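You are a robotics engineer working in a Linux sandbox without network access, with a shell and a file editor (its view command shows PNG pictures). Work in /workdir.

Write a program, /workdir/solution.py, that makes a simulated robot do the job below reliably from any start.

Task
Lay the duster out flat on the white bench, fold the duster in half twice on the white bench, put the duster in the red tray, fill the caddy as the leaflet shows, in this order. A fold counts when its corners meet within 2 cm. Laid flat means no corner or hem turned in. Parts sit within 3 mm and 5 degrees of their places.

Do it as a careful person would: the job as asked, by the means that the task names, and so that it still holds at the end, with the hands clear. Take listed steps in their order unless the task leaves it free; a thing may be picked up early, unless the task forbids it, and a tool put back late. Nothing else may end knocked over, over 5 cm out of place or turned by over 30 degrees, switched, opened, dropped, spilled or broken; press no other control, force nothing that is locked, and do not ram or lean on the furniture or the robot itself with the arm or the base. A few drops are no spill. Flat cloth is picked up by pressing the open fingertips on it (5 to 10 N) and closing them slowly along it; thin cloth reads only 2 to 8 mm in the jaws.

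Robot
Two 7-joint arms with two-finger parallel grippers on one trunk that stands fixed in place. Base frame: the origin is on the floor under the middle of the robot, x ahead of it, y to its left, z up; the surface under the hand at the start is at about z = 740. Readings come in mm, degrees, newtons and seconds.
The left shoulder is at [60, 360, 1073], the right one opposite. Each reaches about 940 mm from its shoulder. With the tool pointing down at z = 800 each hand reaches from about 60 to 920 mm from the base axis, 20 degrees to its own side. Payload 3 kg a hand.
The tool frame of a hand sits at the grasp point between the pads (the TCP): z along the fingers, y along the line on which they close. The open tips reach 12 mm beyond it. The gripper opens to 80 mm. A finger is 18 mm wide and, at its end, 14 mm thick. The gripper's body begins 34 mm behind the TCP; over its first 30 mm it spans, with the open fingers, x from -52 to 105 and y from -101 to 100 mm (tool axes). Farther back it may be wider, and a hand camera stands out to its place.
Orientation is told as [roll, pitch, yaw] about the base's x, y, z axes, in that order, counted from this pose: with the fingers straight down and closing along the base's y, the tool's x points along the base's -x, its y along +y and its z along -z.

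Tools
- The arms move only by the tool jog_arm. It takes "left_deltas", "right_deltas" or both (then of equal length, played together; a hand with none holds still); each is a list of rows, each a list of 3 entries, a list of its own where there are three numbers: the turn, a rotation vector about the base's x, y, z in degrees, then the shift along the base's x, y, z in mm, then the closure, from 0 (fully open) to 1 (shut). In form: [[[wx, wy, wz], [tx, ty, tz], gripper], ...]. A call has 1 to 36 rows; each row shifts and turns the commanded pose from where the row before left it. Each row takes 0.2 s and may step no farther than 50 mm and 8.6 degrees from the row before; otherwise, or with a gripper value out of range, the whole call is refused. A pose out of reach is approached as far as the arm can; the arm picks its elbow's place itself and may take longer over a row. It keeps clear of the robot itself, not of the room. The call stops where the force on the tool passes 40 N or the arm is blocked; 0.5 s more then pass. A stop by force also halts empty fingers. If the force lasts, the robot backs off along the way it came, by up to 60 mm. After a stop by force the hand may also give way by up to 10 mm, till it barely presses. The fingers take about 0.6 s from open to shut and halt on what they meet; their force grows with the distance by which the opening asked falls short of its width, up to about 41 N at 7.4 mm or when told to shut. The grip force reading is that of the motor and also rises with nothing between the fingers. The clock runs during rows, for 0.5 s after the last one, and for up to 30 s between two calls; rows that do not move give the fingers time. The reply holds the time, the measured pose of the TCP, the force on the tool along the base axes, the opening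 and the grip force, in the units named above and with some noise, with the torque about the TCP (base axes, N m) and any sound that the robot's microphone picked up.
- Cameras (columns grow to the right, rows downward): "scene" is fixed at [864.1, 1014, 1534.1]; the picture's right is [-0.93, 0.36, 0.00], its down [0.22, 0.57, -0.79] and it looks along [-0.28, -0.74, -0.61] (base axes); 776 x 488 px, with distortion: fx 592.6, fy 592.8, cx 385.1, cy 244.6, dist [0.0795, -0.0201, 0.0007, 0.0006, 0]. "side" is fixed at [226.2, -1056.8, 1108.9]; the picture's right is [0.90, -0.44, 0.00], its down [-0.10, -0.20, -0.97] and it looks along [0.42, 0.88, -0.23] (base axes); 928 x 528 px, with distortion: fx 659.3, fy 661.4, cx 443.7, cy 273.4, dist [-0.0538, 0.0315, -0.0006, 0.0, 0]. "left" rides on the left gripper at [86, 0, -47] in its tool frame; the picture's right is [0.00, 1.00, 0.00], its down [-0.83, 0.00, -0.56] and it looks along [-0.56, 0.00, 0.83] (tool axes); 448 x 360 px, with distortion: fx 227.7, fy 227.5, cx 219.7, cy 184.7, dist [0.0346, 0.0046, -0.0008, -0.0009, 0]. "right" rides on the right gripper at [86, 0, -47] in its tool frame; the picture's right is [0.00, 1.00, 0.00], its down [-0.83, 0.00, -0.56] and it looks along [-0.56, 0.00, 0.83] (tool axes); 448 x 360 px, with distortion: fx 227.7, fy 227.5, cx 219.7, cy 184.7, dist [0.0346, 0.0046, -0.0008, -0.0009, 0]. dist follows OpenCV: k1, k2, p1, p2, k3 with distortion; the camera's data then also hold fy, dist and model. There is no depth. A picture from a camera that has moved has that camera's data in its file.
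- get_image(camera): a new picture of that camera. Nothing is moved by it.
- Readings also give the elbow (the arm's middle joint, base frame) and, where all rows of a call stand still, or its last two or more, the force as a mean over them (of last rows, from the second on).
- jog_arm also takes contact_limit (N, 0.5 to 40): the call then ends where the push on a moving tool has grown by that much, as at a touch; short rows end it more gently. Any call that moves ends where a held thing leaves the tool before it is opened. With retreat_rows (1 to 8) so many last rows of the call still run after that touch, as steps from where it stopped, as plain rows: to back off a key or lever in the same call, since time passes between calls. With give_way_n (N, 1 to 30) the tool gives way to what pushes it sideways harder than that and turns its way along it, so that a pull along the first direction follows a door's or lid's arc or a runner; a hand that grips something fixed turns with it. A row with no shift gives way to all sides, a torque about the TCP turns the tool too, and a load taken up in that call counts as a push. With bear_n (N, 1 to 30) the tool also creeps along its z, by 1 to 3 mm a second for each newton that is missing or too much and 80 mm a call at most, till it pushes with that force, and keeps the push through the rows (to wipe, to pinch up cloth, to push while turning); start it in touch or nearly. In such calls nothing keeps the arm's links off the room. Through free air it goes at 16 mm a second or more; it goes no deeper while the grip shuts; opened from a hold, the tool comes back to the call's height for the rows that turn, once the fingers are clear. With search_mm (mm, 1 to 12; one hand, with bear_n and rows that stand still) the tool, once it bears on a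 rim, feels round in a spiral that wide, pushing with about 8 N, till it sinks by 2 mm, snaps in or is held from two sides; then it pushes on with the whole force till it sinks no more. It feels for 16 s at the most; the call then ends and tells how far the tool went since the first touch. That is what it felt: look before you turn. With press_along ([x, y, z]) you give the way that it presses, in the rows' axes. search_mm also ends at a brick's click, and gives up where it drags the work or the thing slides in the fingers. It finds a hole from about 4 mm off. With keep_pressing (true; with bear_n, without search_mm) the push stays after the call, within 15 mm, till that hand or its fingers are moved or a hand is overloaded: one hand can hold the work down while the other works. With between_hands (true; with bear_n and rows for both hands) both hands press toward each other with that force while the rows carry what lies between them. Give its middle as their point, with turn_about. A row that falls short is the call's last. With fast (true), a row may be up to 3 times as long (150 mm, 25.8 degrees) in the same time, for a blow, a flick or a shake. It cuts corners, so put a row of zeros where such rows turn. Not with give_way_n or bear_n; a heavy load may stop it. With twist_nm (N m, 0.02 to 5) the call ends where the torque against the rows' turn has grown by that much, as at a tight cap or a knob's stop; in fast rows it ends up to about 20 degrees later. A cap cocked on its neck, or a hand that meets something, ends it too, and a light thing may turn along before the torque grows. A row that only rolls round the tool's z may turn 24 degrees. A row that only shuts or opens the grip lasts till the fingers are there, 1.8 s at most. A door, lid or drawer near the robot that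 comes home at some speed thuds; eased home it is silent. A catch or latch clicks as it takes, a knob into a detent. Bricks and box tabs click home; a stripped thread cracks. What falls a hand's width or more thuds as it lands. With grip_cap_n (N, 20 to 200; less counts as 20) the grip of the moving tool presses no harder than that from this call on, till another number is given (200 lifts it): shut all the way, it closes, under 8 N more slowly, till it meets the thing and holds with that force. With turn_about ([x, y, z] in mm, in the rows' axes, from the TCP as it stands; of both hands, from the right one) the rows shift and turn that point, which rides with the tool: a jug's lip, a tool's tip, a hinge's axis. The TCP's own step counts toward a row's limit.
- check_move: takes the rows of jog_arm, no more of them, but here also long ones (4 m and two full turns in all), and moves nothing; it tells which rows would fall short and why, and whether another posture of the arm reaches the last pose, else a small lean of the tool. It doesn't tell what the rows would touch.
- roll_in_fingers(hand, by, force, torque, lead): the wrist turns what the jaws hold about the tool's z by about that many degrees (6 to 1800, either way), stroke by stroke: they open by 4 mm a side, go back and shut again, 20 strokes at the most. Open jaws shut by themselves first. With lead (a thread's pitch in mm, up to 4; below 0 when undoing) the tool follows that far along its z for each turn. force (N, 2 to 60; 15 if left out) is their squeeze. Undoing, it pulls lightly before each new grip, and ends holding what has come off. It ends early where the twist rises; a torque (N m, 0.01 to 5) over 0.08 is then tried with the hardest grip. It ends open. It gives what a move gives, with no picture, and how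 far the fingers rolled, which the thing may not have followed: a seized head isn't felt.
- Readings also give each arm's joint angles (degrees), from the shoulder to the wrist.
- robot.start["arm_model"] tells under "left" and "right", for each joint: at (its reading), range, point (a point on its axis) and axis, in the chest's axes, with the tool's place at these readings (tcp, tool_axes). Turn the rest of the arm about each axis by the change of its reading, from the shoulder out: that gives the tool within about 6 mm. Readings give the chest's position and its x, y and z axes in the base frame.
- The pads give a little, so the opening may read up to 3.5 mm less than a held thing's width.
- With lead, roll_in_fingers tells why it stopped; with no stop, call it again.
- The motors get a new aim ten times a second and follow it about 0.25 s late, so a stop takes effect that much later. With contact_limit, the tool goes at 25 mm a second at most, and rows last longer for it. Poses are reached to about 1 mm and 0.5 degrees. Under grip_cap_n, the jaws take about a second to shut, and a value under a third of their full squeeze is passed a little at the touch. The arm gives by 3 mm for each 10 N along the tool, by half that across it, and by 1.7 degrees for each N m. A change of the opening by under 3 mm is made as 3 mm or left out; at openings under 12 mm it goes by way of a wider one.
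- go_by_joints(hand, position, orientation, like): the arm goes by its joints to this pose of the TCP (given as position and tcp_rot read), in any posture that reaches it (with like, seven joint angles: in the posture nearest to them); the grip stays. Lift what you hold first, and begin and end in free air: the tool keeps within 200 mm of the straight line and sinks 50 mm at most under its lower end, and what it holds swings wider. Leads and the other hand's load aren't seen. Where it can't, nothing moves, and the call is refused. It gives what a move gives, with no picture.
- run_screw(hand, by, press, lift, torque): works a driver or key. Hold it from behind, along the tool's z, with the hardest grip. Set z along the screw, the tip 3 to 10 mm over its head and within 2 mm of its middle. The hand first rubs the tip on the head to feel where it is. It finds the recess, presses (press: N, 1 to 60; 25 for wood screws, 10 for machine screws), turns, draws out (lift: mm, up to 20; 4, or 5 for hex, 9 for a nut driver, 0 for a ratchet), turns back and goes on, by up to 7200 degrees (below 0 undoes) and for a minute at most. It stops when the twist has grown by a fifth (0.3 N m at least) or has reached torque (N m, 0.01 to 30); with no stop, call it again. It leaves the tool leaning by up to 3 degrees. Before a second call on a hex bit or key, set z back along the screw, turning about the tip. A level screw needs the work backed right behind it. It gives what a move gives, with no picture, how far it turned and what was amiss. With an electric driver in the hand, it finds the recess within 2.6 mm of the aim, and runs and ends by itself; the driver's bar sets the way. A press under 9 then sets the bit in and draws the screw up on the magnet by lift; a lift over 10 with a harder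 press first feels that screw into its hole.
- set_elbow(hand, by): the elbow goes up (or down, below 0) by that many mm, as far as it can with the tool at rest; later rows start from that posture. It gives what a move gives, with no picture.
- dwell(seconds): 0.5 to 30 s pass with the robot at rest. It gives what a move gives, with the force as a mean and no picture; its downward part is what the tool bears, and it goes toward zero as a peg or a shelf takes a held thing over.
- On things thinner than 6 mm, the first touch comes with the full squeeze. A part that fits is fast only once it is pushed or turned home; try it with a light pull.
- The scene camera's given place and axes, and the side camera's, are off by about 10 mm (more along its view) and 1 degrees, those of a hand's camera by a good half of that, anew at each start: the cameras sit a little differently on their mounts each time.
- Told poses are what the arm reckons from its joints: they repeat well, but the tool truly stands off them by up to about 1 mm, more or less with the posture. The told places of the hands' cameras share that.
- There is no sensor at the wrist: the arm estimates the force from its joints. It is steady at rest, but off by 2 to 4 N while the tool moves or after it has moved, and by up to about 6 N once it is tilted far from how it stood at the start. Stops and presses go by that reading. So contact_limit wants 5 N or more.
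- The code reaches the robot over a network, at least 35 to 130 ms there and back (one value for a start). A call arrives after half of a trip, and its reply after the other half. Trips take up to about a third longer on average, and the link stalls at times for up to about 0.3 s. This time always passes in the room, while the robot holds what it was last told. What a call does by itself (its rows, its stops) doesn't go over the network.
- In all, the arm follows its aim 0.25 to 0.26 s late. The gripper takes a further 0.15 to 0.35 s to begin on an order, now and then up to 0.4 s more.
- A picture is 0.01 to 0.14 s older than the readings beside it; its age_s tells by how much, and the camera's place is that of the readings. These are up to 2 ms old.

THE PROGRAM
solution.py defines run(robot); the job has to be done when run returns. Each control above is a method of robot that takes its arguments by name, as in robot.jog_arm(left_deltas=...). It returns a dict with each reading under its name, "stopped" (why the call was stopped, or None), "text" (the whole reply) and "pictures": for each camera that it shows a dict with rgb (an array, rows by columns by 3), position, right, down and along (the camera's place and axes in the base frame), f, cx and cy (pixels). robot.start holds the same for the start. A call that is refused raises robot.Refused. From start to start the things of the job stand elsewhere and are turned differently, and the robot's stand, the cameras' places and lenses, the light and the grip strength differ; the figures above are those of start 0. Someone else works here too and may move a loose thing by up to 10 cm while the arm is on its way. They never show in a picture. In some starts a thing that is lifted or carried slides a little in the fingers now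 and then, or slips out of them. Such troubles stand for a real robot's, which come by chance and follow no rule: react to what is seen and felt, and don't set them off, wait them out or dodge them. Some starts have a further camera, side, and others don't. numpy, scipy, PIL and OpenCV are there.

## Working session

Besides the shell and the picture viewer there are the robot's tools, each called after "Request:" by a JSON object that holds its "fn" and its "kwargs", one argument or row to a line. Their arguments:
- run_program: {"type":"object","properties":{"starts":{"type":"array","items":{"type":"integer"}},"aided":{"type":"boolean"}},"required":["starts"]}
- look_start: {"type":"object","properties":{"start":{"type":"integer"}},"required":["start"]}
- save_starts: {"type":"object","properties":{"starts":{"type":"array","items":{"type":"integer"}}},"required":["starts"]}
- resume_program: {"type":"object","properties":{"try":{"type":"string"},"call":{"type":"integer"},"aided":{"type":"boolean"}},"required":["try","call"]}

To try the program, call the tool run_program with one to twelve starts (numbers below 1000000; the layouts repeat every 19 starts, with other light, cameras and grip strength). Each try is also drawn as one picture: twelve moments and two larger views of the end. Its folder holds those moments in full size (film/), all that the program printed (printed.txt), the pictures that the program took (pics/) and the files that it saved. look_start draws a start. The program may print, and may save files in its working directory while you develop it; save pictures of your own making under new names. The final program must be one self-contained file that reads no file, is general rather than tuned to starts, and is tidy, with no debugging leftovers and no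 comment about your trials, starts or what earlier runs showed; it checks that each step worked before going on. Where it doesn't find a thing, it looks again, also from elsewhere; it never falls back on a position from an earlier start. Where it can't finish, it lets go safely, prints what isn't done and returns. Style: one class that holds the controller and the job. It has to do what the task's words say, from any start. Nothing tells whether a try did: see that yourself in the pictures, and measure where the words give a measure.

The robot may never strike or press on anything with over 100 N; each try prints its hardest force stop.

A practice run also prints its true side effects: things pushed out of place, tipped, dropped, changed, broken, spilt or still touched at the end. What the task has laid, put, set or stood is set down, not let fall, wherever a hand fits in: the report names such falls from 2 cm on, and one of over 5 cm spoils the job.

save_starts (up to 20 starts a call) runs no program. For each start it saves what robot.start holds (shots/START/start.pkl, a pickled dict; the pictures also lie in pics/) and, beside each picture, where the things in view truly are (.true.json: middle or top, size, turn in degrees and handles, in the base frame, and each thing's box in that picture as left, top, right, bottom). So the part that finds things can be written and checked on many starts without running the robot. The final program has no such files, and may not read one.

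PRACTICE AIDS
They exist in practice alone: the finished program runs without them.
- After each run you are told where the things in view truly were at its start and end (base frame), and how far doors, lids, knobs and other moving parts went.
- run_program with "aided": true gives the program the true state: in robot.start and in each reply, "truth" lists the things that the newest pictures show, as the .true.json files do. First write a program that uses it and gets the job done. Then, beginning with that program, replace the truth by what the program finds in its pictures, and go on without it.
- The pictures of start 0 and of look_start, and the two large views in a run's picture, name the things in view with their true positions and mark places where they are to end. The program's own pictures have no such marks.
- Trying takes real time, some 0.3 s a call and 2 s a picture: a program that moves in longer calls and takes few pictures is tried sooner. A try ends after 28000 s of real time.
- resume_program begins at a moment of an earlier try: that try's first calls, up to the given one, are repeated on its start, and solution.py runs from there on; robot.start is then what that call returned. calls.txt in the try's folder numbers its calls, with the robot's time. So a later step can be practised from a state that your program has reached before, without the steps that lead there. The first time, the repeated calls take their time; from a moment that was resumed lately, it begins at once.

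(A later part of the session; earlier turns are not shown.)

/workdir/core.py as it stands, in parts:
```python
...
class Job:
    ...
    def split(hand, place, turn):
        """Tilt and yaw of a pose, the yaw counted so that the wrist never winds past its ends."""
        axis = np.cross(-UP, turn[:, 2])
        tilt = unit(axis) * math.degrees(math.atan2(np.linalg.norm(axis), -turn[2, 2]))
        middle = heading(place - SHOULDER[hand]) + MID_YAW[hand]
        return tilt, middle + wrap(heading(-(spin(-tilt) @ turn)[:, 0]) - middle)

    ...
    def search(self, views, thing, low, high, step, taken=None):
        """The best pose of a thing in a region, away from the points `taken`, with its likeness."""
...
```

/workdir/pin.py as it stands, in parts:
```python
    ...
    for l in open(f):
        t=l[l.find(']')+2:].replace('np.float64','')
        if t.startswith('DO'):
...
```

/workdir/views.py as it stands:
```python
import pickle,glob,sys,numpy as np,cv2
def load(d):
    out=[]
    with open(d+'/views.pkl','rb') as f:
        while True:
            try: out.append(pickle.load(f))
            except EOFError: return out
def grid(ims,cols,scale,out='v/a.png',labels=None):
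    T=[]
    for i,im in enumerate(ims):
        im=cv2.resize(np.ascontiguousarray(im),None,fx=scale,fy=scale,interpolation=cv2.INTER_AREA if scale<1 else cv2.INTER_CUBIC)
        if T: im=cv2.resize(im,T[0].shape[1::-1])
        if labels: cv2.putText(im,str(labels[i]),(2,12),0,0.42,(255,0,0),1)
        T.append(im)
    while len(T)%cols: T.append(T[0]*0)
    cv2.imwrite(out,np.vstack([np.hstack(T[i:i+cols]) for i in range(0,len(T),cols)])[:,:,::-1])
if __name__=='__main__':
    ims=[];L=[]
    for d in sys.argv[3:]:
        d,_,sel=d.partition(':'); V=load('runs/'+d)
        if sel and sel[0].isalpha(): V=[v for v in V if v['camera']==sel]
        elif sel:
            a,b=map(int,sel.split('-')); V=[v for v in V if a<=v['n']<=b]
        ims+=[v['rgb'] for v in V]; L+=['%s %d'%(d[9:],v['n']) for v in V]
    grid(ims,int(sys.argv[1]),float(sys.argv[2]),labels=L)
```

Request:
{"fn": "run_program", "kwargs": {
  "starts": [47,55,43,46,48,56,40,42,45,41,44,49],
  "aided": true
}}

```text
start 47: the program ran to its end; ended at 742 s after 402 calls; force stops 9, the hardest at 40 N; side effects: none; picture: runs/020_start47/film.png
truly, at the start (base frame, mm): duster middle [452.0, -127.0, 763.0], its own corners [[359.0, -64.0, 752.0], [406.0, -143.0, 757.0], [414.0, -190.0, 756.0], [524.0, -72.0, 741.0]], 26% lying open; white bench top [598.0, -50.0, 740.0], turned -90.0 degrees; red tray top [448.0, -375.0, 744.0], turned -90.0 degrees; cleaning caddy middle [528.0, 171.0, 757.0], turned 105.0 degrees; alcohol bottle middle [351.0, 209.0, 792.0], turned 8.0 degrees; swab tube middle [381.0, 494.0, 791.0], turned -41.0 degrees; contact cleaner can middle [332.0, 322.0, 794.0], turned -30.0 degrees; inspection loupe middle [395.0, 305.0, 769.0],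 turned 2.0 degrees; abrasive block middle [562.0, 402.0, 772.0], turned 174.0 degrees; grease pot middle [388.0, 53.0, 770.0], turned 99.0 degrees; terminal brush middle [477.0, 453.0, 781.0], turned -1.0 degrees; leaflet middle [780.0, 196.0, 873.0], turned -89.0 degrees; red tray middle [448.0, -375.0, 752.0], turned -90.0 degrees
truly, at the end (base frame, mm): duster middle [373.0, -214.0, 752.0], its own corners [[326.0, -302.0, 742.0], [582.0, -224.0, 742.0], [341.0, -28.0, 741.0], [237.0, -327.0, 720.0]], 52% lying open; white bench top [598.0, -50.0, 740.0], turned -90.0 degrees; red tray top [449.0, -375.0, 744.0], turned -91.0 degrees; cleaning caddy middle [528.0, 171.0, 757.0], turned 105.0 degrees; alcohol bottle middle [351.0, 209.0, 792.0], turned 8.0 degrees; swab tube middle [381.0, 494.0, 791.0], turned -41.0 degrees; contact cleaner can middle [332.0, 322.0, 794.0], turned -30.0 degrees; inspection loupe middle [395.0, 305.0, 769.0], turned 2.0 degrees; abrasive block middle [562.0, 402.0, 772.0], turned 174.0 degrees; grease pot middle [388.0, 53.0, 770.0], turned 99.0 degrees; terminal brush middle [477.0, 453.0, 781.0], turned -1.0 degrees; red tray middle [449.0, -375.0, 752.0], turned -91.0 degrees; leaflet middle [780.0, 196.0, 873.0], turned -89.0 degrees
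Not done: lay the duster flat, fold it twice and put it in the tray; fill the caddy (the duster is not folded and in the tray).

start 55: the program ran to its end; ended at 1047 s after 532 calls; force stops 16, the hardest at 40 N; side effects: kit tray is still touched; kit cloth is still touched; picture: runs/020_start55/film.png
truly, at the start (base frame, mm): duster middle [489.0, -39.0, 763.0], its own corners [[382.0, -2.0, 757.0], [453.0, -65.0, 750.0], [462.0, -127.0, 758.0], [541.0, 44.0, 741.0]], 28% lying open; white bench top [598.0, -50.0, 740.0], turned -90.0 degrees; red tray top [448.0, -375.0, 744.0], turned -90.0 degrees; cleaning caddy middle [582.0, 359.0, 757.0], turned -18.0 degrees; alcohol bottle middle [295.0, 4.0, 792.0], turned -6.0 degrees; swab tube middle [302.0, 119.0, 791.0], turned 82.0 degrees; contact cleaner can middle [524.0, 51.0, 794.0], turned 27.0 degrees; inspection loupe middle [514.0, 118.0, 769.0], turned -49.0 degrees; abrasive block middle [630.0, 115.0, 772.0], turned -26.0 degrees; grease pot middle [447.0, 201.0, 770.0], turned -146.0 degrees; terminal brush middle [417.0, 81.0, 781.0], turned -93.0 degrees; red tray middle [448.0, -375.0, 752.0], turned -90.0 degrees; leaflet middle [833.0, 283.0, 873.0], turned -91.0 degrees
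truly, at the end (base frame, mm): duster middle [364.0, -267.0, 749.0], its own corners [[241.0, -410.0, 693.0], [344.0, -134.0, 745.0], [572.0, -229.0, 744.0], [349.0, -338.0, 766.0]], 47% lying open; white bench top [598.0, -50.0, 740.0], turned -90.0 degrees; red tray top [485.0, -389.0, 744.0], turned -91.0 degrees; cleaning caddy middle [582.0, 359.0, 757.0], turned -18.0 degrees; alcohol bottle middle [295.0, 4.0, 792.0], turned -6.0 degrees; swab tube middle [302.0, 119.0, 791.0], turned 82.0 degrees; contact cleaner can middle [524.0, 51.0, 794.0], turned 27.0 degrees; inspection loupe middle [514.0, 118.0, 769.0], turned -49.0 degrees; abrasive block middle [630.0, 115.0, 772.0], turned -26.0 degrees; grease pot middle [447.0, 201.0, 770.0], turned -146.0 degrees; terminal brush middle [417.0, 81.0, 781.0], turned -93.0 degrees; red tray middle [485.0, -389.0, 753.0], turned -91.0 degrees

start 43: the program ran to its end; ended at 1256 s after 636 calls; force stops 0; side effects: none; picture: runs/020_start43/film.png
truly, at the start (base frame, mm): duster middle [614.0, -78.0, 764.0], its own corners [[524.0, -16.0, 752.0], [551.0, -94.0, 742.0], [565.0, -138.0, 741.0], [667.0, -25.0, 741.0]], 23% lying open; white bench top [748.0, -50.0, 740.0], turned -90.0 degrees; red tray top [598.0, -375.0, 744.0], turned -90.0 degrees; cleaning caddy middle [704.0, 179.0, 757.0], turned 116.0 degrees; alcohol bottle middle [466.0, 270.0, 792.0], turned 69.0 degrees; swab tube middle [494.0, 371.0, 791.0], turned 94.0 degrees; contact cleaner can middle [554.0, 224.0, 794.0], turned 12.0 degrees; inspection loupe middle [516.0, 74.0, 769.0], turned -83.0 degrees; abrasive block middle [478.0, 438.0, 772.0], turned 157.0 degrees; grease pot middle [601.0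, 347.0, 770.0], turned -19.0 degrees; terminal brush middle [539.0, 133.0, 781.0], turned 179.0 degrees; red tray middle [598.0, -375.0, 752.0], turned -90.0 degrees
truly, at the end (base frame, mm): duster middle [596.0, -365.0, 749.0], its own corners [[517.0, -285.0, 750.0], [525.0, -286.0, 747.0], [533.0, -287.0, 766.0], [527.0, -284.0, 750.0]], 26% lying open; white bench top [748.0, -50.0, 740.0], turned -90.0 degrees; red tray top [596.0, -375.0, 744.0], turned -90.0 degrees; cleaning caddy middle [704.0, 179.0, 757.0], turned 116.0 degrees; alcohol bottle middle [706.0, 95.0, 796.0], turned 80.0 degrees; swab tube middle [684.0, 144.0, 795.0], turned 94.0 degrees; contact cleaner can middle [661.0, 188.0, 798.0], turned 13.0 degrees; inspection loupe middle [484.0, 24.0, 755.0], turned -20.0 degrees; abrasive block middle [512.0, 418.0, 772.0], turned -75.0 degrees; grease pot middle [734.0, 194.0, 774.0], turned -34.0 degrees; terminal brush middle [704.0, 258.0, 785.0], turned -64.0 degrees; leaflet middle [953.0, 213.0, 873.0], turned -98.0 degrees; red tray middle [596.0, -375.0, 752.0], turned -90.0 degrees

start 46: the program ran to its end; ended at 909 s after 453 calls; force stops 1, the hardest at 40 N; side effects: kit tray was pushed out of place; kit cloth is still touched; picture: runs/020_start46/film.png
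truly, at the start (base frame, mm): duster middle [676.0, 35.0, 765.0], its own corners [[589.0, 96.0, 752.0], [617.0, 19.0, 755.0], [612.0, -38.0, 741.0], [725.0, 128.0, 741.0]], 23% lying open; white bench top [748.0, 50.0, 740.0], turned -90.0 degrees; red tray top [598.0, -275.0, 744.0], turned -90.0 degrees; cleaning caddy middle [729.0, 270.0, 757.0], turned 75.0 degrees; alcohol bottle middle [626.0, 464.0, 792.0], turned 160.0 degrees; swab tube middle [537.0, 111.0, 791.0], turned -91.0 degrees; contact cleaner can middle [494.0, 430.0, 794.0], turned -141.0 degrees; inspection loupe middle [531.0, 255.0, 769.0], turned 39.0 degrees; abrasive block middle [595.0, 558.0, 772.0], turned 48.0 degrees; grease pot middle [707.0, 508.0, 770.0], turned 25.0 degrees; terminal brush middle [563.0, 491.0, 781.0], turned -69.0 degrees; red tray middle [598.0, -275.0, 752.0], turned -90.0 degrees; leaflet middle [963.0, 399.0, 873.0], turned -88.0 degrees
truly, at the end (base frame, mm): duster middle [458.0, -136.0, 1052.0], its own corners [[468.0, -168.0, 1025.0], [508.0, -180.0, 1218.0], [449.0, -162.0, 928.0], [489.0, -103.0, 856.0]], 10% lying open; white bench top [748.0, 50.0, 740.0], turned -90.0 degrees; red tray top [954.0, -395.0, 744.0], turned -90.0 degrees; cleaning caddy middle [729.0, 270.0, 757.0], turned 75.0 degrees; alcohol bottle middle [626.0, 464.0, 792.0], turned 160.0 degrees; swab tube middle [537.0, 111.0, 791.0], turned -91.0 degrees; contact cleaner can middle [494.0, 430.0, 794.0], turned -141.0 degrees; inspection loupe middle [531.0, 255.0, 769.0], turned 39.0 degrees; abrasive block middle [595.0, 558.0, 772.0], turned 48.0 degrees; grease pot middle [707.0, 508.0, 770.0], turned 25.0 degrees; terminal brush middle [563.0, 491.0, 781.0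], turned -69.0 degrees

start 48: the program ran to its end; ended at 1034 s after 496 calls; force stops 0; side effects: kit tray was pushed out of place; kit cloth is still touched; picture: runs/020_start48/film.png
truly, at the start (base frame, mm): duster middle [624.0, -121.0, 763.0], its own corners [[550.0, -24.0, 741.0], [583.0, -131.0, 741.0], [564.0, -223.0, 742.0], [707.0, -76.0, 741.0]], 28% lying open; white bench top [748.0, -50.0, 740.0], turned -90.0 degrees; red tray top [598.0, -375.0, 744.0], turned -90.0 degrees; cleaning caddy middle [720.0, 296.0, 757.0], turned 38.0 degrees; alcohol bottle middle [424.0, 51.0, 792.0], turned 112.0 degrees; swab tube middle [543.0, 407.0, 791.0], turned 70.0 degrees; contact cleaner can middle [493.0, 125.0, 794.0], turned -135.0 degrees; inspection loupe middle [443.0, 259.0, 769.0], turned 122.0 degrees; abrasive block middle [518.0, 330.0, 772.0], turned 28.0 degrees; grease pot middle [640.0, 71.0, 770.0], turned -168.0 degrees; terminal brush middle [708.0, 56.0, 781.0], turned -96.0 degrees; red tray middle [598.0, -375.0, 752.0], turned -90.0 degrees; leaflet middle [971.0, 241.0, 873.0], turned -91.0 degrees
truly, at the end (base frame, mm): duster middle [608.0, -257.0, 742.0], its own corners [[761.0, -85.0, 748.0], [458.0, -118.0, 751.0], [462.0, -432.0, 757.0], [747.0, -401.0, 744.0]], 94% lying open; white bench top [748.0, -50.0, 740.0], turned -90.0 degrees; red tray top [944.0, -489.0, 744.0], turned -89.0 degrees; cleaning caddy middle [720.0, 296.0, 757.0], turned 38.0 degrees; alcohol bottle middle [424.0, 51.0, 792.0], turned 112.0 degrees; swab tube middle [543.0, 407.0, 791.0], turned 70.0 degrees; contact cleaner can middle [493.0, 125.0, 794.0], turned -135.0 degrees; inspection loupe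 middle [443.0, 259.0, 769.0], turned 122.0 degrees; abrasive block middle [518.0, 330.0, 772.0], turned 28.0 degrees; grease pot middle [640.0, 71.0, 770.0], turned -168.0 degrees; terminal brush middle [707.0, 56.0, 781.0], turned -97.0 degrees; red tray middle [944.0, -489.0, 752.0], turned -89.0 degrees; leaflet middle [971.0, 241.0, 873.0], turned -91.0 degrees

start 56: the program ran to its end; ended at 868 s after 416 calls; force stops 3, the hardest at 40 N; side effects: kit tray was pushed out of place; kit cloth is still touched; picture: runs/020_start56/film.png
truly, at the start (base frame, mm): duster middle [638.0, -7.0, 763.0], its own corners [[547.0, 38.0, 754.0], [589.0, -32.0, 741.0], [573.0, -69.0, 741.0], [720.0, 55.0, 741.0]], 25% lying open; white bench top [748.0, -50.0, 740.0], turned -90.0 degrees; red tray top [598.0, -375.0, 744.0], turned -90.0 degrees; cleaning caddy middle [682.0, 345.0, 757.0], turned -65.0 degrees; alcohol bottle middle [502.0, 349.0, 792.0], turned -132.0 degrees; swab tube middle [463.0, 261.0, 791.0], turned 66.0 degrees; contact cleaner can middle [541.0, 229.0, 794.0], turned 13.0 degrees; inspection loupe middle [551.0, 128.0, 769.0], turned -101.0 degrees; abrasive block middle [646.0, 156.0, 772.0], turned -169.0 degrees; grease pot middle [484.0, 61.0, 770.0], turned 123.0 degrees; terminal brush middle [451.0, 141.0, 781.0], turned -140.0 degrees; red tray middle [598.0, -375.0, 752.0], turned -90.0 degrees
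truly, at the end (base frame, mm): duster middle [663.0, -293.0, 747.0], its own corners [[730.0, -62.0, 752.0], [526.0, -285.0, 756.0], [720.0, -487.0, 754.0], [533.0, -309.0, 766.0]], 41% lying open; white bench top [748.0, -50.0, 740.0], turned -90.0 degrees; red tray top [946.0, -492.0, 744.0], turned -90.0 degrees; cleaning caddy middle [682.0, 345.0, 757.0], turned -65.0 degrees; alcohol bottle middle [502.0, 349.0, 792.0], turned -132.0 degrees; swab tube middle [463.0, 261.0, 791.0], turned 66.0 degrees; contact cleaner can middle [541.0, 229.0, 794.0], turned 13.0 degrees; inspection loupe middle [551.0, 128.0, 769.0], turned -101.0 degrees; abrasive block middle [646.0, 156.0, 772.0], turned -169.0 degrees; grease pot middle [484.0, 61.0, 770.0], turned 123.0 degrees; terminal brush middle [451.0, 141.0, 781.0], turned -140.0 degrees; red tray middle [946.0, -492.0, 752.0], turned -90.0 degrees

start 40: the program ran to its end; ended at 1005 s after 516 calls; force stops 14, the hardest at 40 N; side effects: kit tray was pushed out of place; kit cloth is still touched; picture: runs/020_start40/film.png
truly, at the start (base frame, mm): duster middle [625.0, -122.0, 760.0], its own corners [[535.0, -35.0, 753.0], [558.0, -129.0, 742.0], [564.0, -223.0, 744.0], [697.0, -52.0, 741.0]], 24% lying open; white bench top [648.0, -50.0, 740.0], turned -90.0 degrees; red tray top [498.0, -375.0, 744.0], turned -90.0 degrees; cleaning caddy middle [627.0, 150.0, 757.0], turned -177.0 degrees; alcohol bottle middle [479.0, 39.0, 792.0], turned -163.0 degrees; swab tube middle [410.0, 399.0, 791.0], turned -166.0 degrees; contact cleaner can middle [435.0, 150.0, 794.0], turned -65.0 degrees; inspection loupe middle [435.0, 295.0, 769.0], turned 65.0 degrees;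 abrasive block middle [541.0, 294.0, 772.0], turned 130.0 degrees; grease pot middle [480.0, 481.0, 770.0], turned 82.0 degrees; terminal brush middle [360.0, 384.0, 781.0], turned 119.0 degrees; red tray middle [498.0, -375.0, 752.0], turned -90.0 degrees
truly, at the end (base frame, mm): duster middle [446.0, -255.0, 743.0], its own corners [[407.0, -418.0, 742.0], [361.0, -92.0, 741.0], [363.0, -94.0, 745.0], [398.0, -415.0, 741.0]], 48% lying open; white bench top [648.0, -50.0, 740.0], turned -90.0 degrees; red tray top [870.0, -493.0, 744.0], turned -90.0 degrees; cleaning caddy middle [627.0, 150.0, 757.0], turned -177.0 degrees; alcohol bottle middle [479.0, 39.0, 792.0], turned -163.0 degrees; swab tube middle [410.0, 399.0, 791.0], turned -166.0 degrees; contact cleaner can middle [435.0, 150.0, 794.0], turned -65.0 degrees; inspection loupe middle [435.0, 295.0, 769.0], turned 65.0 degrees; abrasive block middle [541.0, 294.0, 772.0], turned 130.0 degrees; grease pot middle [480.0, 481.0, 770.0], turned 82.0 degrees; terminal brush middle [360.0, 384.0, 781.0], turned 119.0 degrees; red tray middle [870.0, -493.0, 752.0], turned -90.0 degrees

start 42: the program ran to its end; ended at 917 s after 478 calls; force stops 16, the hardest at 40 N; side effects: kit tray was pushed out of place; picture: runs/020_start42/film.png
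truly, at the start (base frame, mm): duster middle [583.0, -17.0, 761.0], its own corners [[490.0, 55.0, 741.0], [559.0, -33.0, 741.0], [547.0, -68.0, 751.0], [652.0, 66.0, 741.0]], 25% lying open; white bench top [648.0, 50.0, 740.0], turned -90.0 degrees; red tray top [498.0, -275.0, 744.0], turned -90.0 degrees; cleaning caddy middle [615.0, 296.0, 757.0], turned 35.0 degrees; alcohol bottle middle [328.0, 433.0, 792.0], turned -119.0 degrees; swab tube middle [339.0, 507.0, 791.0], turned 49.0 degrees; contact cleaner can middle [431.0, 587.0, 794.0], turned -142.0 degrees; inspection loupe middle [403.0, 330.0, 769.0], turned 61.0 degrees; abrasive block middle [401.0, 247.0, 772.0], turned -85.0 degrees; grease pot middle [445.0, 458.0, 770.0], turned -86.0 degrees; terminal brush middle [536.0, 133.0, 781.0], turned 44.0 degrees; red tray middle [498.0, -275.0, 752.0], turned -90.0 degrees; leaflet middle [875.0, 300.0, 873.0], turned -92.0 degrees
truly, at the end (base frame, mm): duster middle [518.0, -210.0, 743.0], its own corners [[361.0, -40.0, 747.0], [658.0, -71.0, 762.0], [644.0, -371.0, 759.0], [359.0, -376.0, 741.0]], 89% lying open; white bench top [648.0, 50.0, 740.0], turned -90.0 degrees; red tray top [869.0, -393.0, 744.0], turned -90.0 degrees; cleaning caddy middle [615.0, 296.0, 757.0], turned 35.0 degrees; alcohol bottle middle [328.0, 433.0, 792.0], turned -119.0 degrees; swab tube middle [339.0, 507.0, 791.0], turned 49.0 degrees; contact cleaner can middle [431.0, 587.0, 794.0], turned -142.0 degrees; inspection loupe middle [403.0, 330.0, 769.0], turned 61.0 degrees; abrasive block middle [401.0, 247.0, 772.0], turned -85.0 degrees; grease pot middle [445.0, 458.0, 770.0], turned -86.0 degrees; terminal brush middle [536.0, 133.0, 781.0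], turned 44.0 degrees

start 45: the program ran to its end; ended at 850 s after 426 calls; force stops 4, the hardest at 40 N; side effects: kit tray was pushed out of place; kit cloth is still touched; picture: runs/020_start45/film.png
truly, at the start (base frame, mm): duster middle [589.0, -24.0, 762.0], its own corners [[516.0, 68.0, 741.0], [571.0, -38.0, 741.0], [597.0, -191.0, 741.0], [631.0, 47.0, 741.0]], 31% lying open; white bench top [648.0, -50.0, 740.0], turned -90.0 degrees; red tray top [498.0, -375.0, 744.0], turned -90.0 degrees; cleaning caddy middle [595.0, 293.0, 757.0], turned 95.0 degrees; alcohol bottle middle [500.0, 473.0, 792.0], turned 126.0 degrees; swab tube middle [451.0, 308.0, 791.0], turned 71.0 degrees; contact cleaner can middle [332.0, 104.0, 794.0], turned 123.0 degrees; inspection loupe middle [446.0, 389.0, 769.0], turned 157.0 degrees; abrasive block middle [427.0, 66.0, 772.0], turned 92.0 degrees; grease pot middle [493.0, 70.0, 770.0], turned -123.0 degrees; terminal brush middle [440.0, 205.0, 781.0], turned 92.0 degrees; leaflet middle [809.0, 313.0, 873.0], turned -91.0 degrees; red tray middle [498.0, -375.0, 752.0], turned -90.0 degrees
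truly, at the end (base frame, mm): duster middle [396.0, -182.0, 986.0], its own corners [[417.0, -149.0, 775.0], [412.0, -122.0, 917.0], [394.0, -163.0, 1202.0], [350.0, -127.0, 913.0]], 7% lying open; white bench top [648.0, -50.0, 740.0], turned -90.0 degrees; red tray top [866.0, -496.0, 744.0], turned -90.0 degrees; cleaning caddy middle [595.0, 293.0, 757.0], turned 95.0 degrees; alcohol bottle middle [500.0, 473.0, 792.0], turned 126.0 degrees; swab tube middle [451.0, 308.0, 791.0], turned 71.0 degrees; contact cleaner can middle [332.0, 104.0, 794.0], turned 123.0 degrees; inspection loupe middle [446.0, 389.0, 769.0], turned 157.0 degrees; abrasive block middle [427.0, 66.0, 772.0], turned 92.0 degrees; grease pot middle [493.0, 70.0, 770.0], turned -123.0 degrees; terminal brush middle [440.0, 205.0, 781.0], turned 92.0 degrees

start 41: the program ran to its end; ended at 943 s after 456 calls; force stops 1, the hardest at 40 N; side effects: kit tray was pushed out of place; picture: runs/020_start41/film.png
truly, at the start (base frame, mm): duster middle [673.0, -46.0, 763.0], its own corners [[586.0, -3.0, 756.0], [635.0, -62.0, 741.0], [648.0, -121.0, 763.0], [695.0, 54.0, 741.0]], 24% lying open; white bench top [698.0, -50.0, 740.0], turned -90.0 degrees; red tray top [548.0, -375.0, 744.0], turned -90.0 degrees; cleaning caddy middle [662.0, 286.0, 757.0], turned -173.0 degrees; alcohol bottle middle [450.0, 202.0, 792.0], turned 91.0 degrees; swab tube middle [423.0, 260.0, 791.0], turned -133.0 degrees; contact cleaner can middle [561.0, 433.0, 794.0], turned 146.0 degrees; inspection loupe middle [428.0, -21.0, 769.0], turned -109.0 degrees; abrasive block middle [476.0, 505.0, 772.0], turned 79.0 degrees; grease pot middle [444.0, 399.0, 770.0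], turned 61.0 degrees; terminal brush middle [573.0, 63.0, 781.0], turned -148.0 degrees; red tray middle [548.0, -375.0, 752.0], turned -90.0 degrees
truly, at the end (base frame, mm): duster middle [546.0, -315.0, 742.0], its own corners [[699.0, -151.0, 743.0], [691.0, -480.0, 743.0], [382.0, -484.0, 741.0], [389.0, -159.0, 758.0]], 97% lying open; white bench top [698.0, -50.0, 740.0], turned -90.0 degrees; red tray top [920.0, -493.0, 744.0], turned -90.0 degrees; cleaning caddy middle [662.0, 286.0, 757.0], turned -173.0 degrees; alcohol bottle middle [450.0, 202.0, 792.0], turned 91.0 degrees; swab tube middle [423.0, 260.0, 791.0], turned -133.0 degrees; contact cleaner can middle [561.0, 433.0, 794.0], turned 146.0 degrees; inspection loupe middle [428.0, -21.0, 769.0], turned -98.0 degrees; abrasive block middle [476.0, 505.0, 772.0], turned 79.0 degrees; grease pot middle [444.0, 399.0, 770.0], turned 61.0 degrees; terminal brush middle [573.0, 63.0, 781.0], turned -148.0 degrees

start 44: the program ran to its end; ended at 772 s after 374 calls; force stops 2, the hardest at 40 N; side effects: kit tray was pushed out of place; kit cloth is still touched; picture: runs/020_start44/film.png
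truly, at the start (base frame, mm): duster middle [617.0, -47.0, 763.0], its own corners [[518.0, 4.0, 746.0], [578.0, -74.0, 754.0], [577.0, -117.0, 745.0], [719.0, 11.0, 741.0]], 26% lying open; white bench top [698.0, 0.0, 740.0], turned -90.0 degrees; red tray top [548.0, -325.0, 744.0], turned -90.0 degrees; cleaning caddy middle [701.0, 246.0, 757.0], turned 70.0 degrees; alcohol bottle middle [502.0, 254.0, 792.0], turned 150.0 degrees; swab tube middle [438.0, 487.0, 791.0], turned -97.0 degrees; contact cleaner can middle [570.0, 231.0, 794.0], turned -176.0 degrees; inspection loupe middle [408.0, 149.0, 769.0], turned 174.0 degrees; abrasive block middle [434.0, 305.0, 772.0], turned 128.0 degrees; grease pot middle [507.0, 113.0, 770.0], turned 92.0 degrees; terminal brush middle [496.0, 440.0, 781.0], turned 4.0 degrees; red tray middle [548.0, -325.0, 752.0], turned -90.0 degrees; leaflet middle [922.0, 295.0, 873.0], turned -90.0 degrees
truly, at the end (base frame, mm): duster middle [599.0, -336.0, 757.0], its own corners [[511.0, -319.0, 743.0], [635.0, -455.0, 750.0], [500.0, -322.0, 741.0], [575.0, -234.0, 741.0]], 27% lying open; white bench top [698.0, 0.0, 740.0], turned -90.0 degrees; red tray top [918.0, -445.0, 744.0], turned -90.0 degrees; cleaning caddy middle [701.0, 246.0, 757.0], turned 70.0 degrees; alcohol bottle middle [502.0, 254.0, 792.0], turned 150.0 degrees; swab tube middle [438.0, 487.0, 791.0], turned -97.0 degrees; contact cleaner can middle [570.0, 231.0, 794.0], turned -176.0 degrees; inspection loupe middle [408.0, 149.0, 769.0], turned 174.0 degrees; abrasive block middle [434.0, 305.0, 772.0], turned 128.0 degrees; grease pot middle [507.0, 113.0, 770.0], turned 92.0 degrees; terminal brush middle [496.0, 440.0, 781.0],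 turned 4.0 degrees; red tray middle [918.0, -445.0, 752.0], turned -90.0 degrees

start 49: the program ran to its end; ended at 1041 s after 516 calls; force stops 20, the hardest at 40 N; side effects: none; picture: runs/020_start49/film.png
truly, at the start (base frame, mm): duster middle [617.0, -6.0, 761.0], its own corners [[540.0, 79.0, 751.0], [565.0, -13.0, 742.0], [547.0, -124.0, 748.0], [746.0, 44.0, 741.0]], 30% lying open; white bench top [698.0, 0.0, 740.0], turned -90.0 degrees; red tray top [548.0, -325.0, 744.0], turned -90.0 degrees; cleaning caddy middle [706.0, 382.0, 757.0], turned 72.0 degrees; alcohol bottle middle [485.0, 178.0, 792.0], turned 109.0 degrees; swab tube middle [462.0, 60.0, 791.0], turned 84.0 degrees; contact cleaner can middle [551.0, 439.0, 794.0], turned 44.0 degrees; inspection loupe middle [571.0, 274.0, 769.0], turned 163.0 degrees; abrasive block middle [684.0, 214.0, 772.0], turned 76.0 degrees; grease pot middle [469.0, 431.0, 770.0], turned -172.0 degrees; terminal brush middle [451.0, 275.0, 781.0], turned -37.0 degrees
truly, at the end (base frame, mm): duster middle [422.0, -196.0, 740.0], its own corners [[340.0, -335.0, 642.0], [346.0, -36.0, 726.0], [638.0, -154.0, 741.0], [411.0, -296.0, 742.0]], 45% lying open; white bench top [698.0, 0.0, 740.0], turned -90.0 degrees; red tray top [549.0, -326.0, 744.0], turned -90.0 degrees; cleaning caddy middle [706.0, 382.0, 757.0], turned 72.0 degrees; alcohol bottle middle [485.0, 178.0, 792.0], turned 109.0 degrees; swab tube middle [462.0, 60.0, 791.0], turned 84.0 degrees; contact cleaner can middle [551.0, 439.0, 794.0], turned 44.0 degrees; inspection loupe middle [571.0, 274.0, 769.0], turned 163.0 degrees; abrasive block middle [684.0, 214.0, 772.0], turned 76.0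 degrees; grease pot middle [469.0, 431.0, 770.0], turned -172.0 degrees; terminal brush middle [451.0, 275.0, 781.0], turned -37.0 degrees; red tray middle [549.0, -326.0, 752.0], turned -90.0 degrees
Not done: lay the duster flat, fold it twice and put it in the tray; fill the caddy (the duster could not be laid flat).
```

```bash
cd /workdir; for d in runs/020_*; do echo "== $d"; grep -E "SETUP|FOLD1|PACKET|END|CRASH|Error|DROP|PUT.*False" $d/log.txt | sed 's/np.float64//g; s/np.str_//g; s/((190.*774))/LOW/; s/((250.*774))/HIGH/' | cut -c1-130; done
```

```text
== runs/020_start40
[  0   0.0|   0] SETUP 14.0 LOW [('can'), ('tube')]
[507 991.8|3462] FOLD1 [[4.0, 10.0, 7.0], [1.0, 0.0, 5.0]]
[516 1004.5|3511] END TimeUp()
== runs/020_start41
[  0   0.0|   0] SETUP 0.0 HIGH [('block'), ('pot')]
[456 943.1|3502] END TimeUp()
== runs/020_start42
[  0   0.0|   0] SETUP 0.0 HIGH [('can'), ('pot')]
[478 917.4|3501] END TimeUp()
== runs/020_start43
[  0   0.0|   0] SETUP 0.0 HIGH [('block'), ('loupe')]
[264 527.0|2197] FOLD1 [[17.0, 13.0, 17.0], [-6.0, 2.0, 10.0]]
[280 550.1|2302] PACKET spread 33 [[-13, -2, -2], [-4, -2, -7], [16, 0, 14], [1, 4, -4]]
[302 592.5|2429] PACKET spread 23 [[-9, 0, -3], [0, -1, -6], [8, -2, 13], [2, 2, -3]]
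[333 641.6|2528] DROP loupe
[335 644.5|2531] PUT loupe True False 17.5
[401 776.6|2749] PUT loupe False False 7.2955112807759495
[438 846.7|2867] DROP block
[440 849.6|2871] PUT block True False 14.93024320253355
[469 914.7|2963] PUT loupe False False 7.396
[496 969.6|3046] PUT loupe False False 7.191378818750385
[541 1066.9|3197] PUT block False False 15.275
[568 1121.5|3284] PUT loupe False False 7.183999999999999
[595 1175.3|3370] PUT loupe False False 7.159999999999999
[622 1229.8|3456] PUT loupe False False 7.196
[636 1255.8|3502] END TimeUp()
== runs/020_start44
[  0   0.0|   0] SETUP 0.0 LOW [('can'), ('bottle')]
[374 772.2|3534] END TimeUp()
== runs/020_start45
[  0   0.0|   0] SETUP 0.0 LOW [('tube'), ('brush')]
[426 850.1|3510] END TimeUp()
== runs/020_start46
[  0   0.0|   0] SETUP 14.0 LOW [('block'), ('brush')]
[208 405.1|1536] FOLD1 [[5.0, 10.0, 2.0], [9.0, -2.0, 7.0]]
[222 427.4|1621] PACKET spread 26 [[-5, -4, 14], [-5, -1, -12], [6, 2, -8], [3, 3, 6]]
[238 452.1|1665] PACKET spread 26 [[-5, -4, 14], [-5, -1, -12], [6, 2, -8], [3, 3, 6]]
[252 476.2|1766] PACKET spread 39 [[-18, -20, 4], [2, 8, -6], [10, 6, -4], [5, 4, 5]]
[453 908.7|3538] END TimeUp()
== runs/020_start47
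[  0   0.0|   0] SETUP 0.0 HIGH [('block'), ('bottle')]
[402 742.4|2776] END ok
== runs/020_start48
[  0   0.0|   0] SETUP 14.0 HIGH [('loupe'), ('bottle')]
[496 1033.5|3503] END TimeUp()
== runs/020_start49
[  0   0.0|   0] SETUP 14.0 HIGH [('brush'), ('loupe')]
[516 1041.0|3461] END ok
== runs/020_start55
[  0   0.0|   0] SETUP 14.0 HIGH [('bottle'), ('pot')]
[532 1047.2|3518] END TimeUp()
== runs/020_start56
[  0   0.0|   0] SETUP 0.0 HIGH [('tube'), ('brush')]
[416 868.0|3511] END TimeUp()
```

```bash
cd /workdir && cat seq.py | head -30; cat > seq.py <<'E'
import sys,re,glob
for d in sys.argv[1:]:
  for p in sorted(glob.glob('runs/'+d)):
    out=[]
    for l in open(p+'/log.txt'):
        n=l[1:l.index(' ',2 if l[1]!=' ' else 4)].strip() if l[0]=='[' else ''
        m=l[l.find('] ')+2:]
        if m.startswith('TRUE'): out.append('(%s)'%m.split()[-1][1:] if m.split()[-1]!='1.0' else '(1)')
        elif m.startswith('draw_out'): out.append('D')
        elif m.startswith('DO'): out.append({'hem':'H','edge':'E','ends':'T'}[m.split()[1]]+'@'+n)
        elif m.startswith('LAID hem'): out.append('s'+m.split()[3][:-2])
        elif m.startswith('pinched') and (': 0.0' in m): out.append('miss')
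        elif m.startswith('sheet'): out.append('{%s %s}'%(re.search(r'stray (\d+)',m)[1],re.search(r'cut (\d+)',m)[1]))
        elif m.startswith('set_down'): out.append('SETDOWN')
        elif m.startswith('NOREACH'): out.append('nr')
        elif m.startswith('SHORT'): out.append('short')
        elif m.startswith('FOLD1'): out.append('FOLD1')
        elif m.startswith('PACKET'): out.append('P'+m.split()[2])
    s=' '.join(out).replace(' (','(').replace(' s6','s6').replace(' s22','s22')
    s=re.sub(r'(nr )+nr',lambda m:'nr*%d'%m[0].count('nr'),s)
    z=[l for l in open(p+'/log.txt') if '] zone' in l]
    print(p[5:],z[0].split('zone')[1][:13] if z else '',s,'\n')
E
python3 seq.py '020_*'
```

```text
import sys,re,glob
for d in sys.argv[1:]:
    out=[]
    for l in open('runs/'+d+'/log.txt'):
        n=int(re.match(r'\[ *(\d+)',l).group(1)); t=l[l.find(']')+2:]
        if t.startswith('spread'): out.append(' %d:%s'%(n,t.split()[1][1:] if t.split()[1][0]=='0' else '1'))
        elif t.startswith('draw_out'): out.append('D')
        elif t.startswith('DO'): out.append({'hem':'H','edge':'E','ends':'T'}.get(t.split()[1],t.split()[1])+('d' if re.search(r'(50, 58|60, 72)',t) else ''))
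        elif t.startswith('pinched') and re.search(r': 0\.[0-8]',t): out.append('x')
        elif t.startswith('STOP') and '40 N' in t: out.append('!')
        elif t.startswith('STOP') and 'left the tool' in t: out.append('s')
        elif t.startswith('set_down'): out.append('~')
        elif t.startswith('wiped'): out.append(' W')
        elif t.startswith(('FOLD','STOW','END','CRASH')): out.append(' <'+t.strip()[:90]+'>')
    print(d[4:],''.join(out))
020_start40  [ 520. -266. short(.24) D(.24) D(.28) T@66(.56) E@84(.75) H@105s22(.89) {10 5} H@122s6(.9) {6 5} H@137s6(.9) {4 4} H@154s6(.9) {3 4} H@170s22(.89) {9 6} H@186s22(.89) {11 6} H@201s22(.89) {8 6} H@221s22(.9) {11 6} H@235s22(.89) {11 6} H@250s22(.89) {9 6} H@264s22(.88) {10 5} H@281s22(.9) {11 5} H@295s6(.91) {5 4} H@312s6(.9) {4 4} H@327s22(.89) {10 5} H@346s22(.89) {9 5} H@361s22(.89) {9 5} H@380s6(.9) {5 4} H@396s6(.9) {3 4} H@413s22(.9) {9 5} H@428s22(.88) {9 5} H@445s22(.89) {9 5} H@460s6(.91) {4 5} H@479s6(.98) {3 4}(.51) {4 3} FOLD1 

020_start41  [ 543. -312. short(.24) D(.33) D(.32) T@68(.72) nr E@86(.99) {3 5} short SETDOWN short(.53) T@127(.5) T@143(.49) D(.37) D(.38) T@189(.47) E@208(.35) D(.3) D(.29) T@254(.55) E@273(.72) H@291s22(.85) H@306s22(.96) {6 10} nr H@324s22(.95) {5 5} H@341s6(.9) {8 12} H@356s6(.99) {10 14} H@375s22(.97) {9 14} H@390s6(.97) {9 13} H@408s6(.97) {9 14} E@425(.98) {7 10} H@441s6(.97) {10 10} 

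020_start42  [ 520. -220. short(.25) D(.31) D(.37) T@66(.51) T@83(.48) T@101(.56) E@119(.39) T@136(.35) D(.34) D(.34) T@184(.42) E@203 miss(.42) E@217(.72) H@233s6(.88) {9 8} H@248 miss(.86) {8 9} H@266s22(.9) {5 3} H@280s6(.88) {8 13} nr H@295s6(.89) {8 11} H@310s6(.89) {8 12} H@325s22(.85) {9 13} nr H@342s6(.91) {3 5} H@358s22(.88) {12 9} H@373s22(.88) {13 6} H@387s22(.89) {15 11} H@402s22(.88) {10 5} H@419s6(.9) {6 9} H@436s22(.88) {14 5} H@451s22(.87) {13 10} H@466s22 

020_start43  [ 593. -227. short(.23) D(.28) D(.33) T@76(.35) D(.39) T@108(.43) E@126(.32) D(.24) D(.27) T@169(.67) E@185(.94) {10 11} H@201s6(.89) {1 2} H@219s22(.94) {6 7} H@234s6 short(.98) {4 6}(.52) {2 3} FOLD1(.25) {8 9} P33(.26) {5 6} P23 

020_start44  [ 544. -220. short(.26) D(.33) D(.31) T@65(.33) D(.29) D(.26) T@113(.37) D(.35) D(.36) T@160(.53) E@176(.45) E@194(.43) D(.26) D(.26) D(.24) T@255(.35) D(.29) D(.26) T@301(.41) T@317(.45) T@333(.46) D(.4) D 

020_start45  [ 520. -240. short(.31) D(.48) D(.24) T@68(.36) D(.34) D miss(.33) D(.35) T@129(.51) E@147(.56) T@162(.5) E@181 miss(.47) D(.36) T@210(.44) E@227(.34) D(.26) D(.18) D(.31) T@289(.45) E@306(.31) D(.27) D(.29) T@355(.69) E@373 miss(.68) H@387s22(.71) D(.32) D 

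020_start46  [ 594. -220. short(.23) D(.3) D(.24) T@69(.57) H@86 miss(.59) H@100s6(.89) {5 8} H@115s22 short(.87) {14 7} H@132s22(.97) {4 7} H@150s22(.88) {16 5} H@165 miss(.86) {4 6} H@180s6(.99) {3 5}(.52) {2 2} FOLD1(.27) {7 9} P26(.27) {7 9} P26(.27) {15 17} P39(.27) D(.15)(.15) D(.29) D(.31) T@314(.44) T@331(.43) T@349(.44) D(.33) D(.36) T@394(.44) T@410(.49) E@427(.33) D 

020_start47  [ 501. -253. (.27) D(.3) D(.28) T@69(.66) E@88(.82) H@106s6(.82) nr E@122(.98) {7 8} H@138s6(.98) {19 26} E@153 miss(.98) {13 18} H@170s6(.94) {15 20} T@186(.5) E@201 miss(.44) D(.32) D(.23) T@246(.28) D(.29) T@277(.44) E@295(.83) E@312(.75) E@329(.99) {5 5}(.99) {5 5}(.99) {5 6}(.99) {5 6}(.99) {5 6}(.99) {5 5}(.99) {6 6}(.99) {5 5} 

020_start48  [ 594. -254. short(.28) D(.32) D(.47) T@75(.49) E@94(.76) H@113s6(.85) H@128s22(.95) {11 15} E@144(.99) {6 8} E@161(.98) {11 14} H@177s22(.99) {9 12} H@192s6(.98) {8 13} H@209s22(.97) {8 11} H@224s22 short(.95) {12 17} E@241(1) {10 12} H@257s6(.99) {10 14} H@272s22 short(.89) {15 12} H@292s22(.85) H@307s22(.9) {13 15} H@322s22(.99) {11 13} H@339s6(.98) {10 15} nr E@356(.89) {6 9} H@374s6(.97) {11 14} nr E@392(.89) {5 8} H@410s6(.98) {11 15} H@428s22 short(.97) {13 17} H@445s22(.94) {13 17} H@460s22(.94) {12 17} H@475s22(.94) {12 17} H@491 

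020_start49  [ 544. -238. short(.3) D(.37) T@52(.58) H@71s22(.89) {19 16} H@87 miss(.87) {10 14} H@101s22(.89) {14 13} H@119s6(.89) {27 8} nr E@138(.98) {5 8} H@157s6(.98) {5 7} H@172s22(.94) {13 16} H@187s22(.95) {7 9} H@201s6(.9) {11 5} H@216s22(.93) {10 13} H@231s6(.89) {8 5} H@246s6(.97) {5 7} H@261s6(.9) {9 4} H@278s22(.92) {9 11} H@293s22(.87) {22 5} H@307s6(.95) {11 14} H@322s6(.9) {8 4} H@337s22(.93) {9 12} H@353s6(.89) {10 4} H@367s6(.96) {11 12} H@382s22(.87) {20 5} H@398s6(.95) {10 14} H@413s22(.87) {22 5} H@428s6(.87) {6 7} H@443s6(.9) {8 5} H@458s6(.89) {6 7} H@473s22(.88) {16 4} H@488s22(.87) 

020_start55  [ 501. -300. (.28) D(.29) D(.31) T@65(.47) E@81 miss(.47) E@97(.73) H@113s6(.99) {11 13} H@128s22(.97) {7 9} H@145s22(.95) {9 10} H@160s22(.96) {10 13} H@178s6(.91) {8 4} H@194s6(.98) {8 12} H@211s22(.94) {13 17} E@227(.98) {10 15} H@244s6(.96) {5 7} H@261s6(.9) {9 8} H@276s6(.98) {11 17} E@294(.92) {8 12} H@310s22(.87) {9 14} E@328(.82) H@345s22(.94) {11 15} E@360 miss(.96) {12 18} T@375 miss(.91) {12 17} E@393(.97) {9 12} H@409s22(.94) {11 16} H@426s22(.95) {12 17} E@442(.97) {8 10} H@458s6(.97) {12 17} H@474s6(.96) {12 17} E@491(.98) {7 11} H@509s22(.97) 

020_start56  [ 592. -245. short(.25) D(.29) D(.41) T@78(.57) E@97(.79) E@114 miss(.75) E@129 SETDOWN short(.32) D(.26) D(.28) T@179(.42) T@196(.39) D(.31) D(.31) T@243(.43) T@265(.47) T@282(.46) D(.32) T@313(.47) E@329 miss(.46) E@344(.37) D(.32) T@376(.42) T@393 miss(.43) T@409 
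```

```bash
cd /workdir && cat top.py; python3 top.py 6 0.62 020_start40:100-220 020_start48:150-260 020_start55:110-215 020_start49:150-260
```

```text
# top-down rectified views: python3 top.py cols px_per_mm run[:a-b] ...
import sys,numpy as np,cv2
from views import load,grid
exec(open('core.py').read())
J=Job.__new__(Job); J.mount={}
def rect(v,c=None,half=260,s=0.8,z=742):
    if c is None:
        c=np.array(v['truth']['duster']['centre'][:2])
    n=int(2*half*s); g=(np.arange(n)+.5)/s-half
    X=c[0]-g[:,None]+0*g[None]; Y=c[1]-g[None]+0*g[:,None]
    uv=J.project(v,np.stack([X,Y,X*0+z],-1),v.get('mount',np.zeros(6))).astype(np.float32)
    im=cv2.remap(v['rgb'],uv[...,0],uv[...,1],cv2.INTER_CUBIC)
    return im,(lambda p:(int((c[1]-p[1]+half)*s),int((c[0]-p[0]+half)*s)))
if __name__=='__main__':
    ims=[];L=[]
    for d in sys.argv[3:]:
        d,_,sel=d.partition(':'); V=load('runs/'+d)
        if sel:
            if '-' in sel: a,b=map(int,sel.split('-')); V=[v for v in V if a<=v['n']<=b]
            else: V=[v for v in V if v['n'] in map(int,sel.split(','))]
        for v in V:
            if 'duster' not in v['truth']: continue
            im,f=rect(v,s=float(sys.argv[2]),half=230)
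            for k,p in enumerate(v['truth']['duster']['own_corners']): cv2.circle(im,f(p),2,(255,0,0) if p[2]<746 else (0,0,255),-1)
            ims.append(im); L.append('%s %d'%(d[9:],v['n']))
    grid(ims,int(sys.argv[1]),1.0,labels=L)
```

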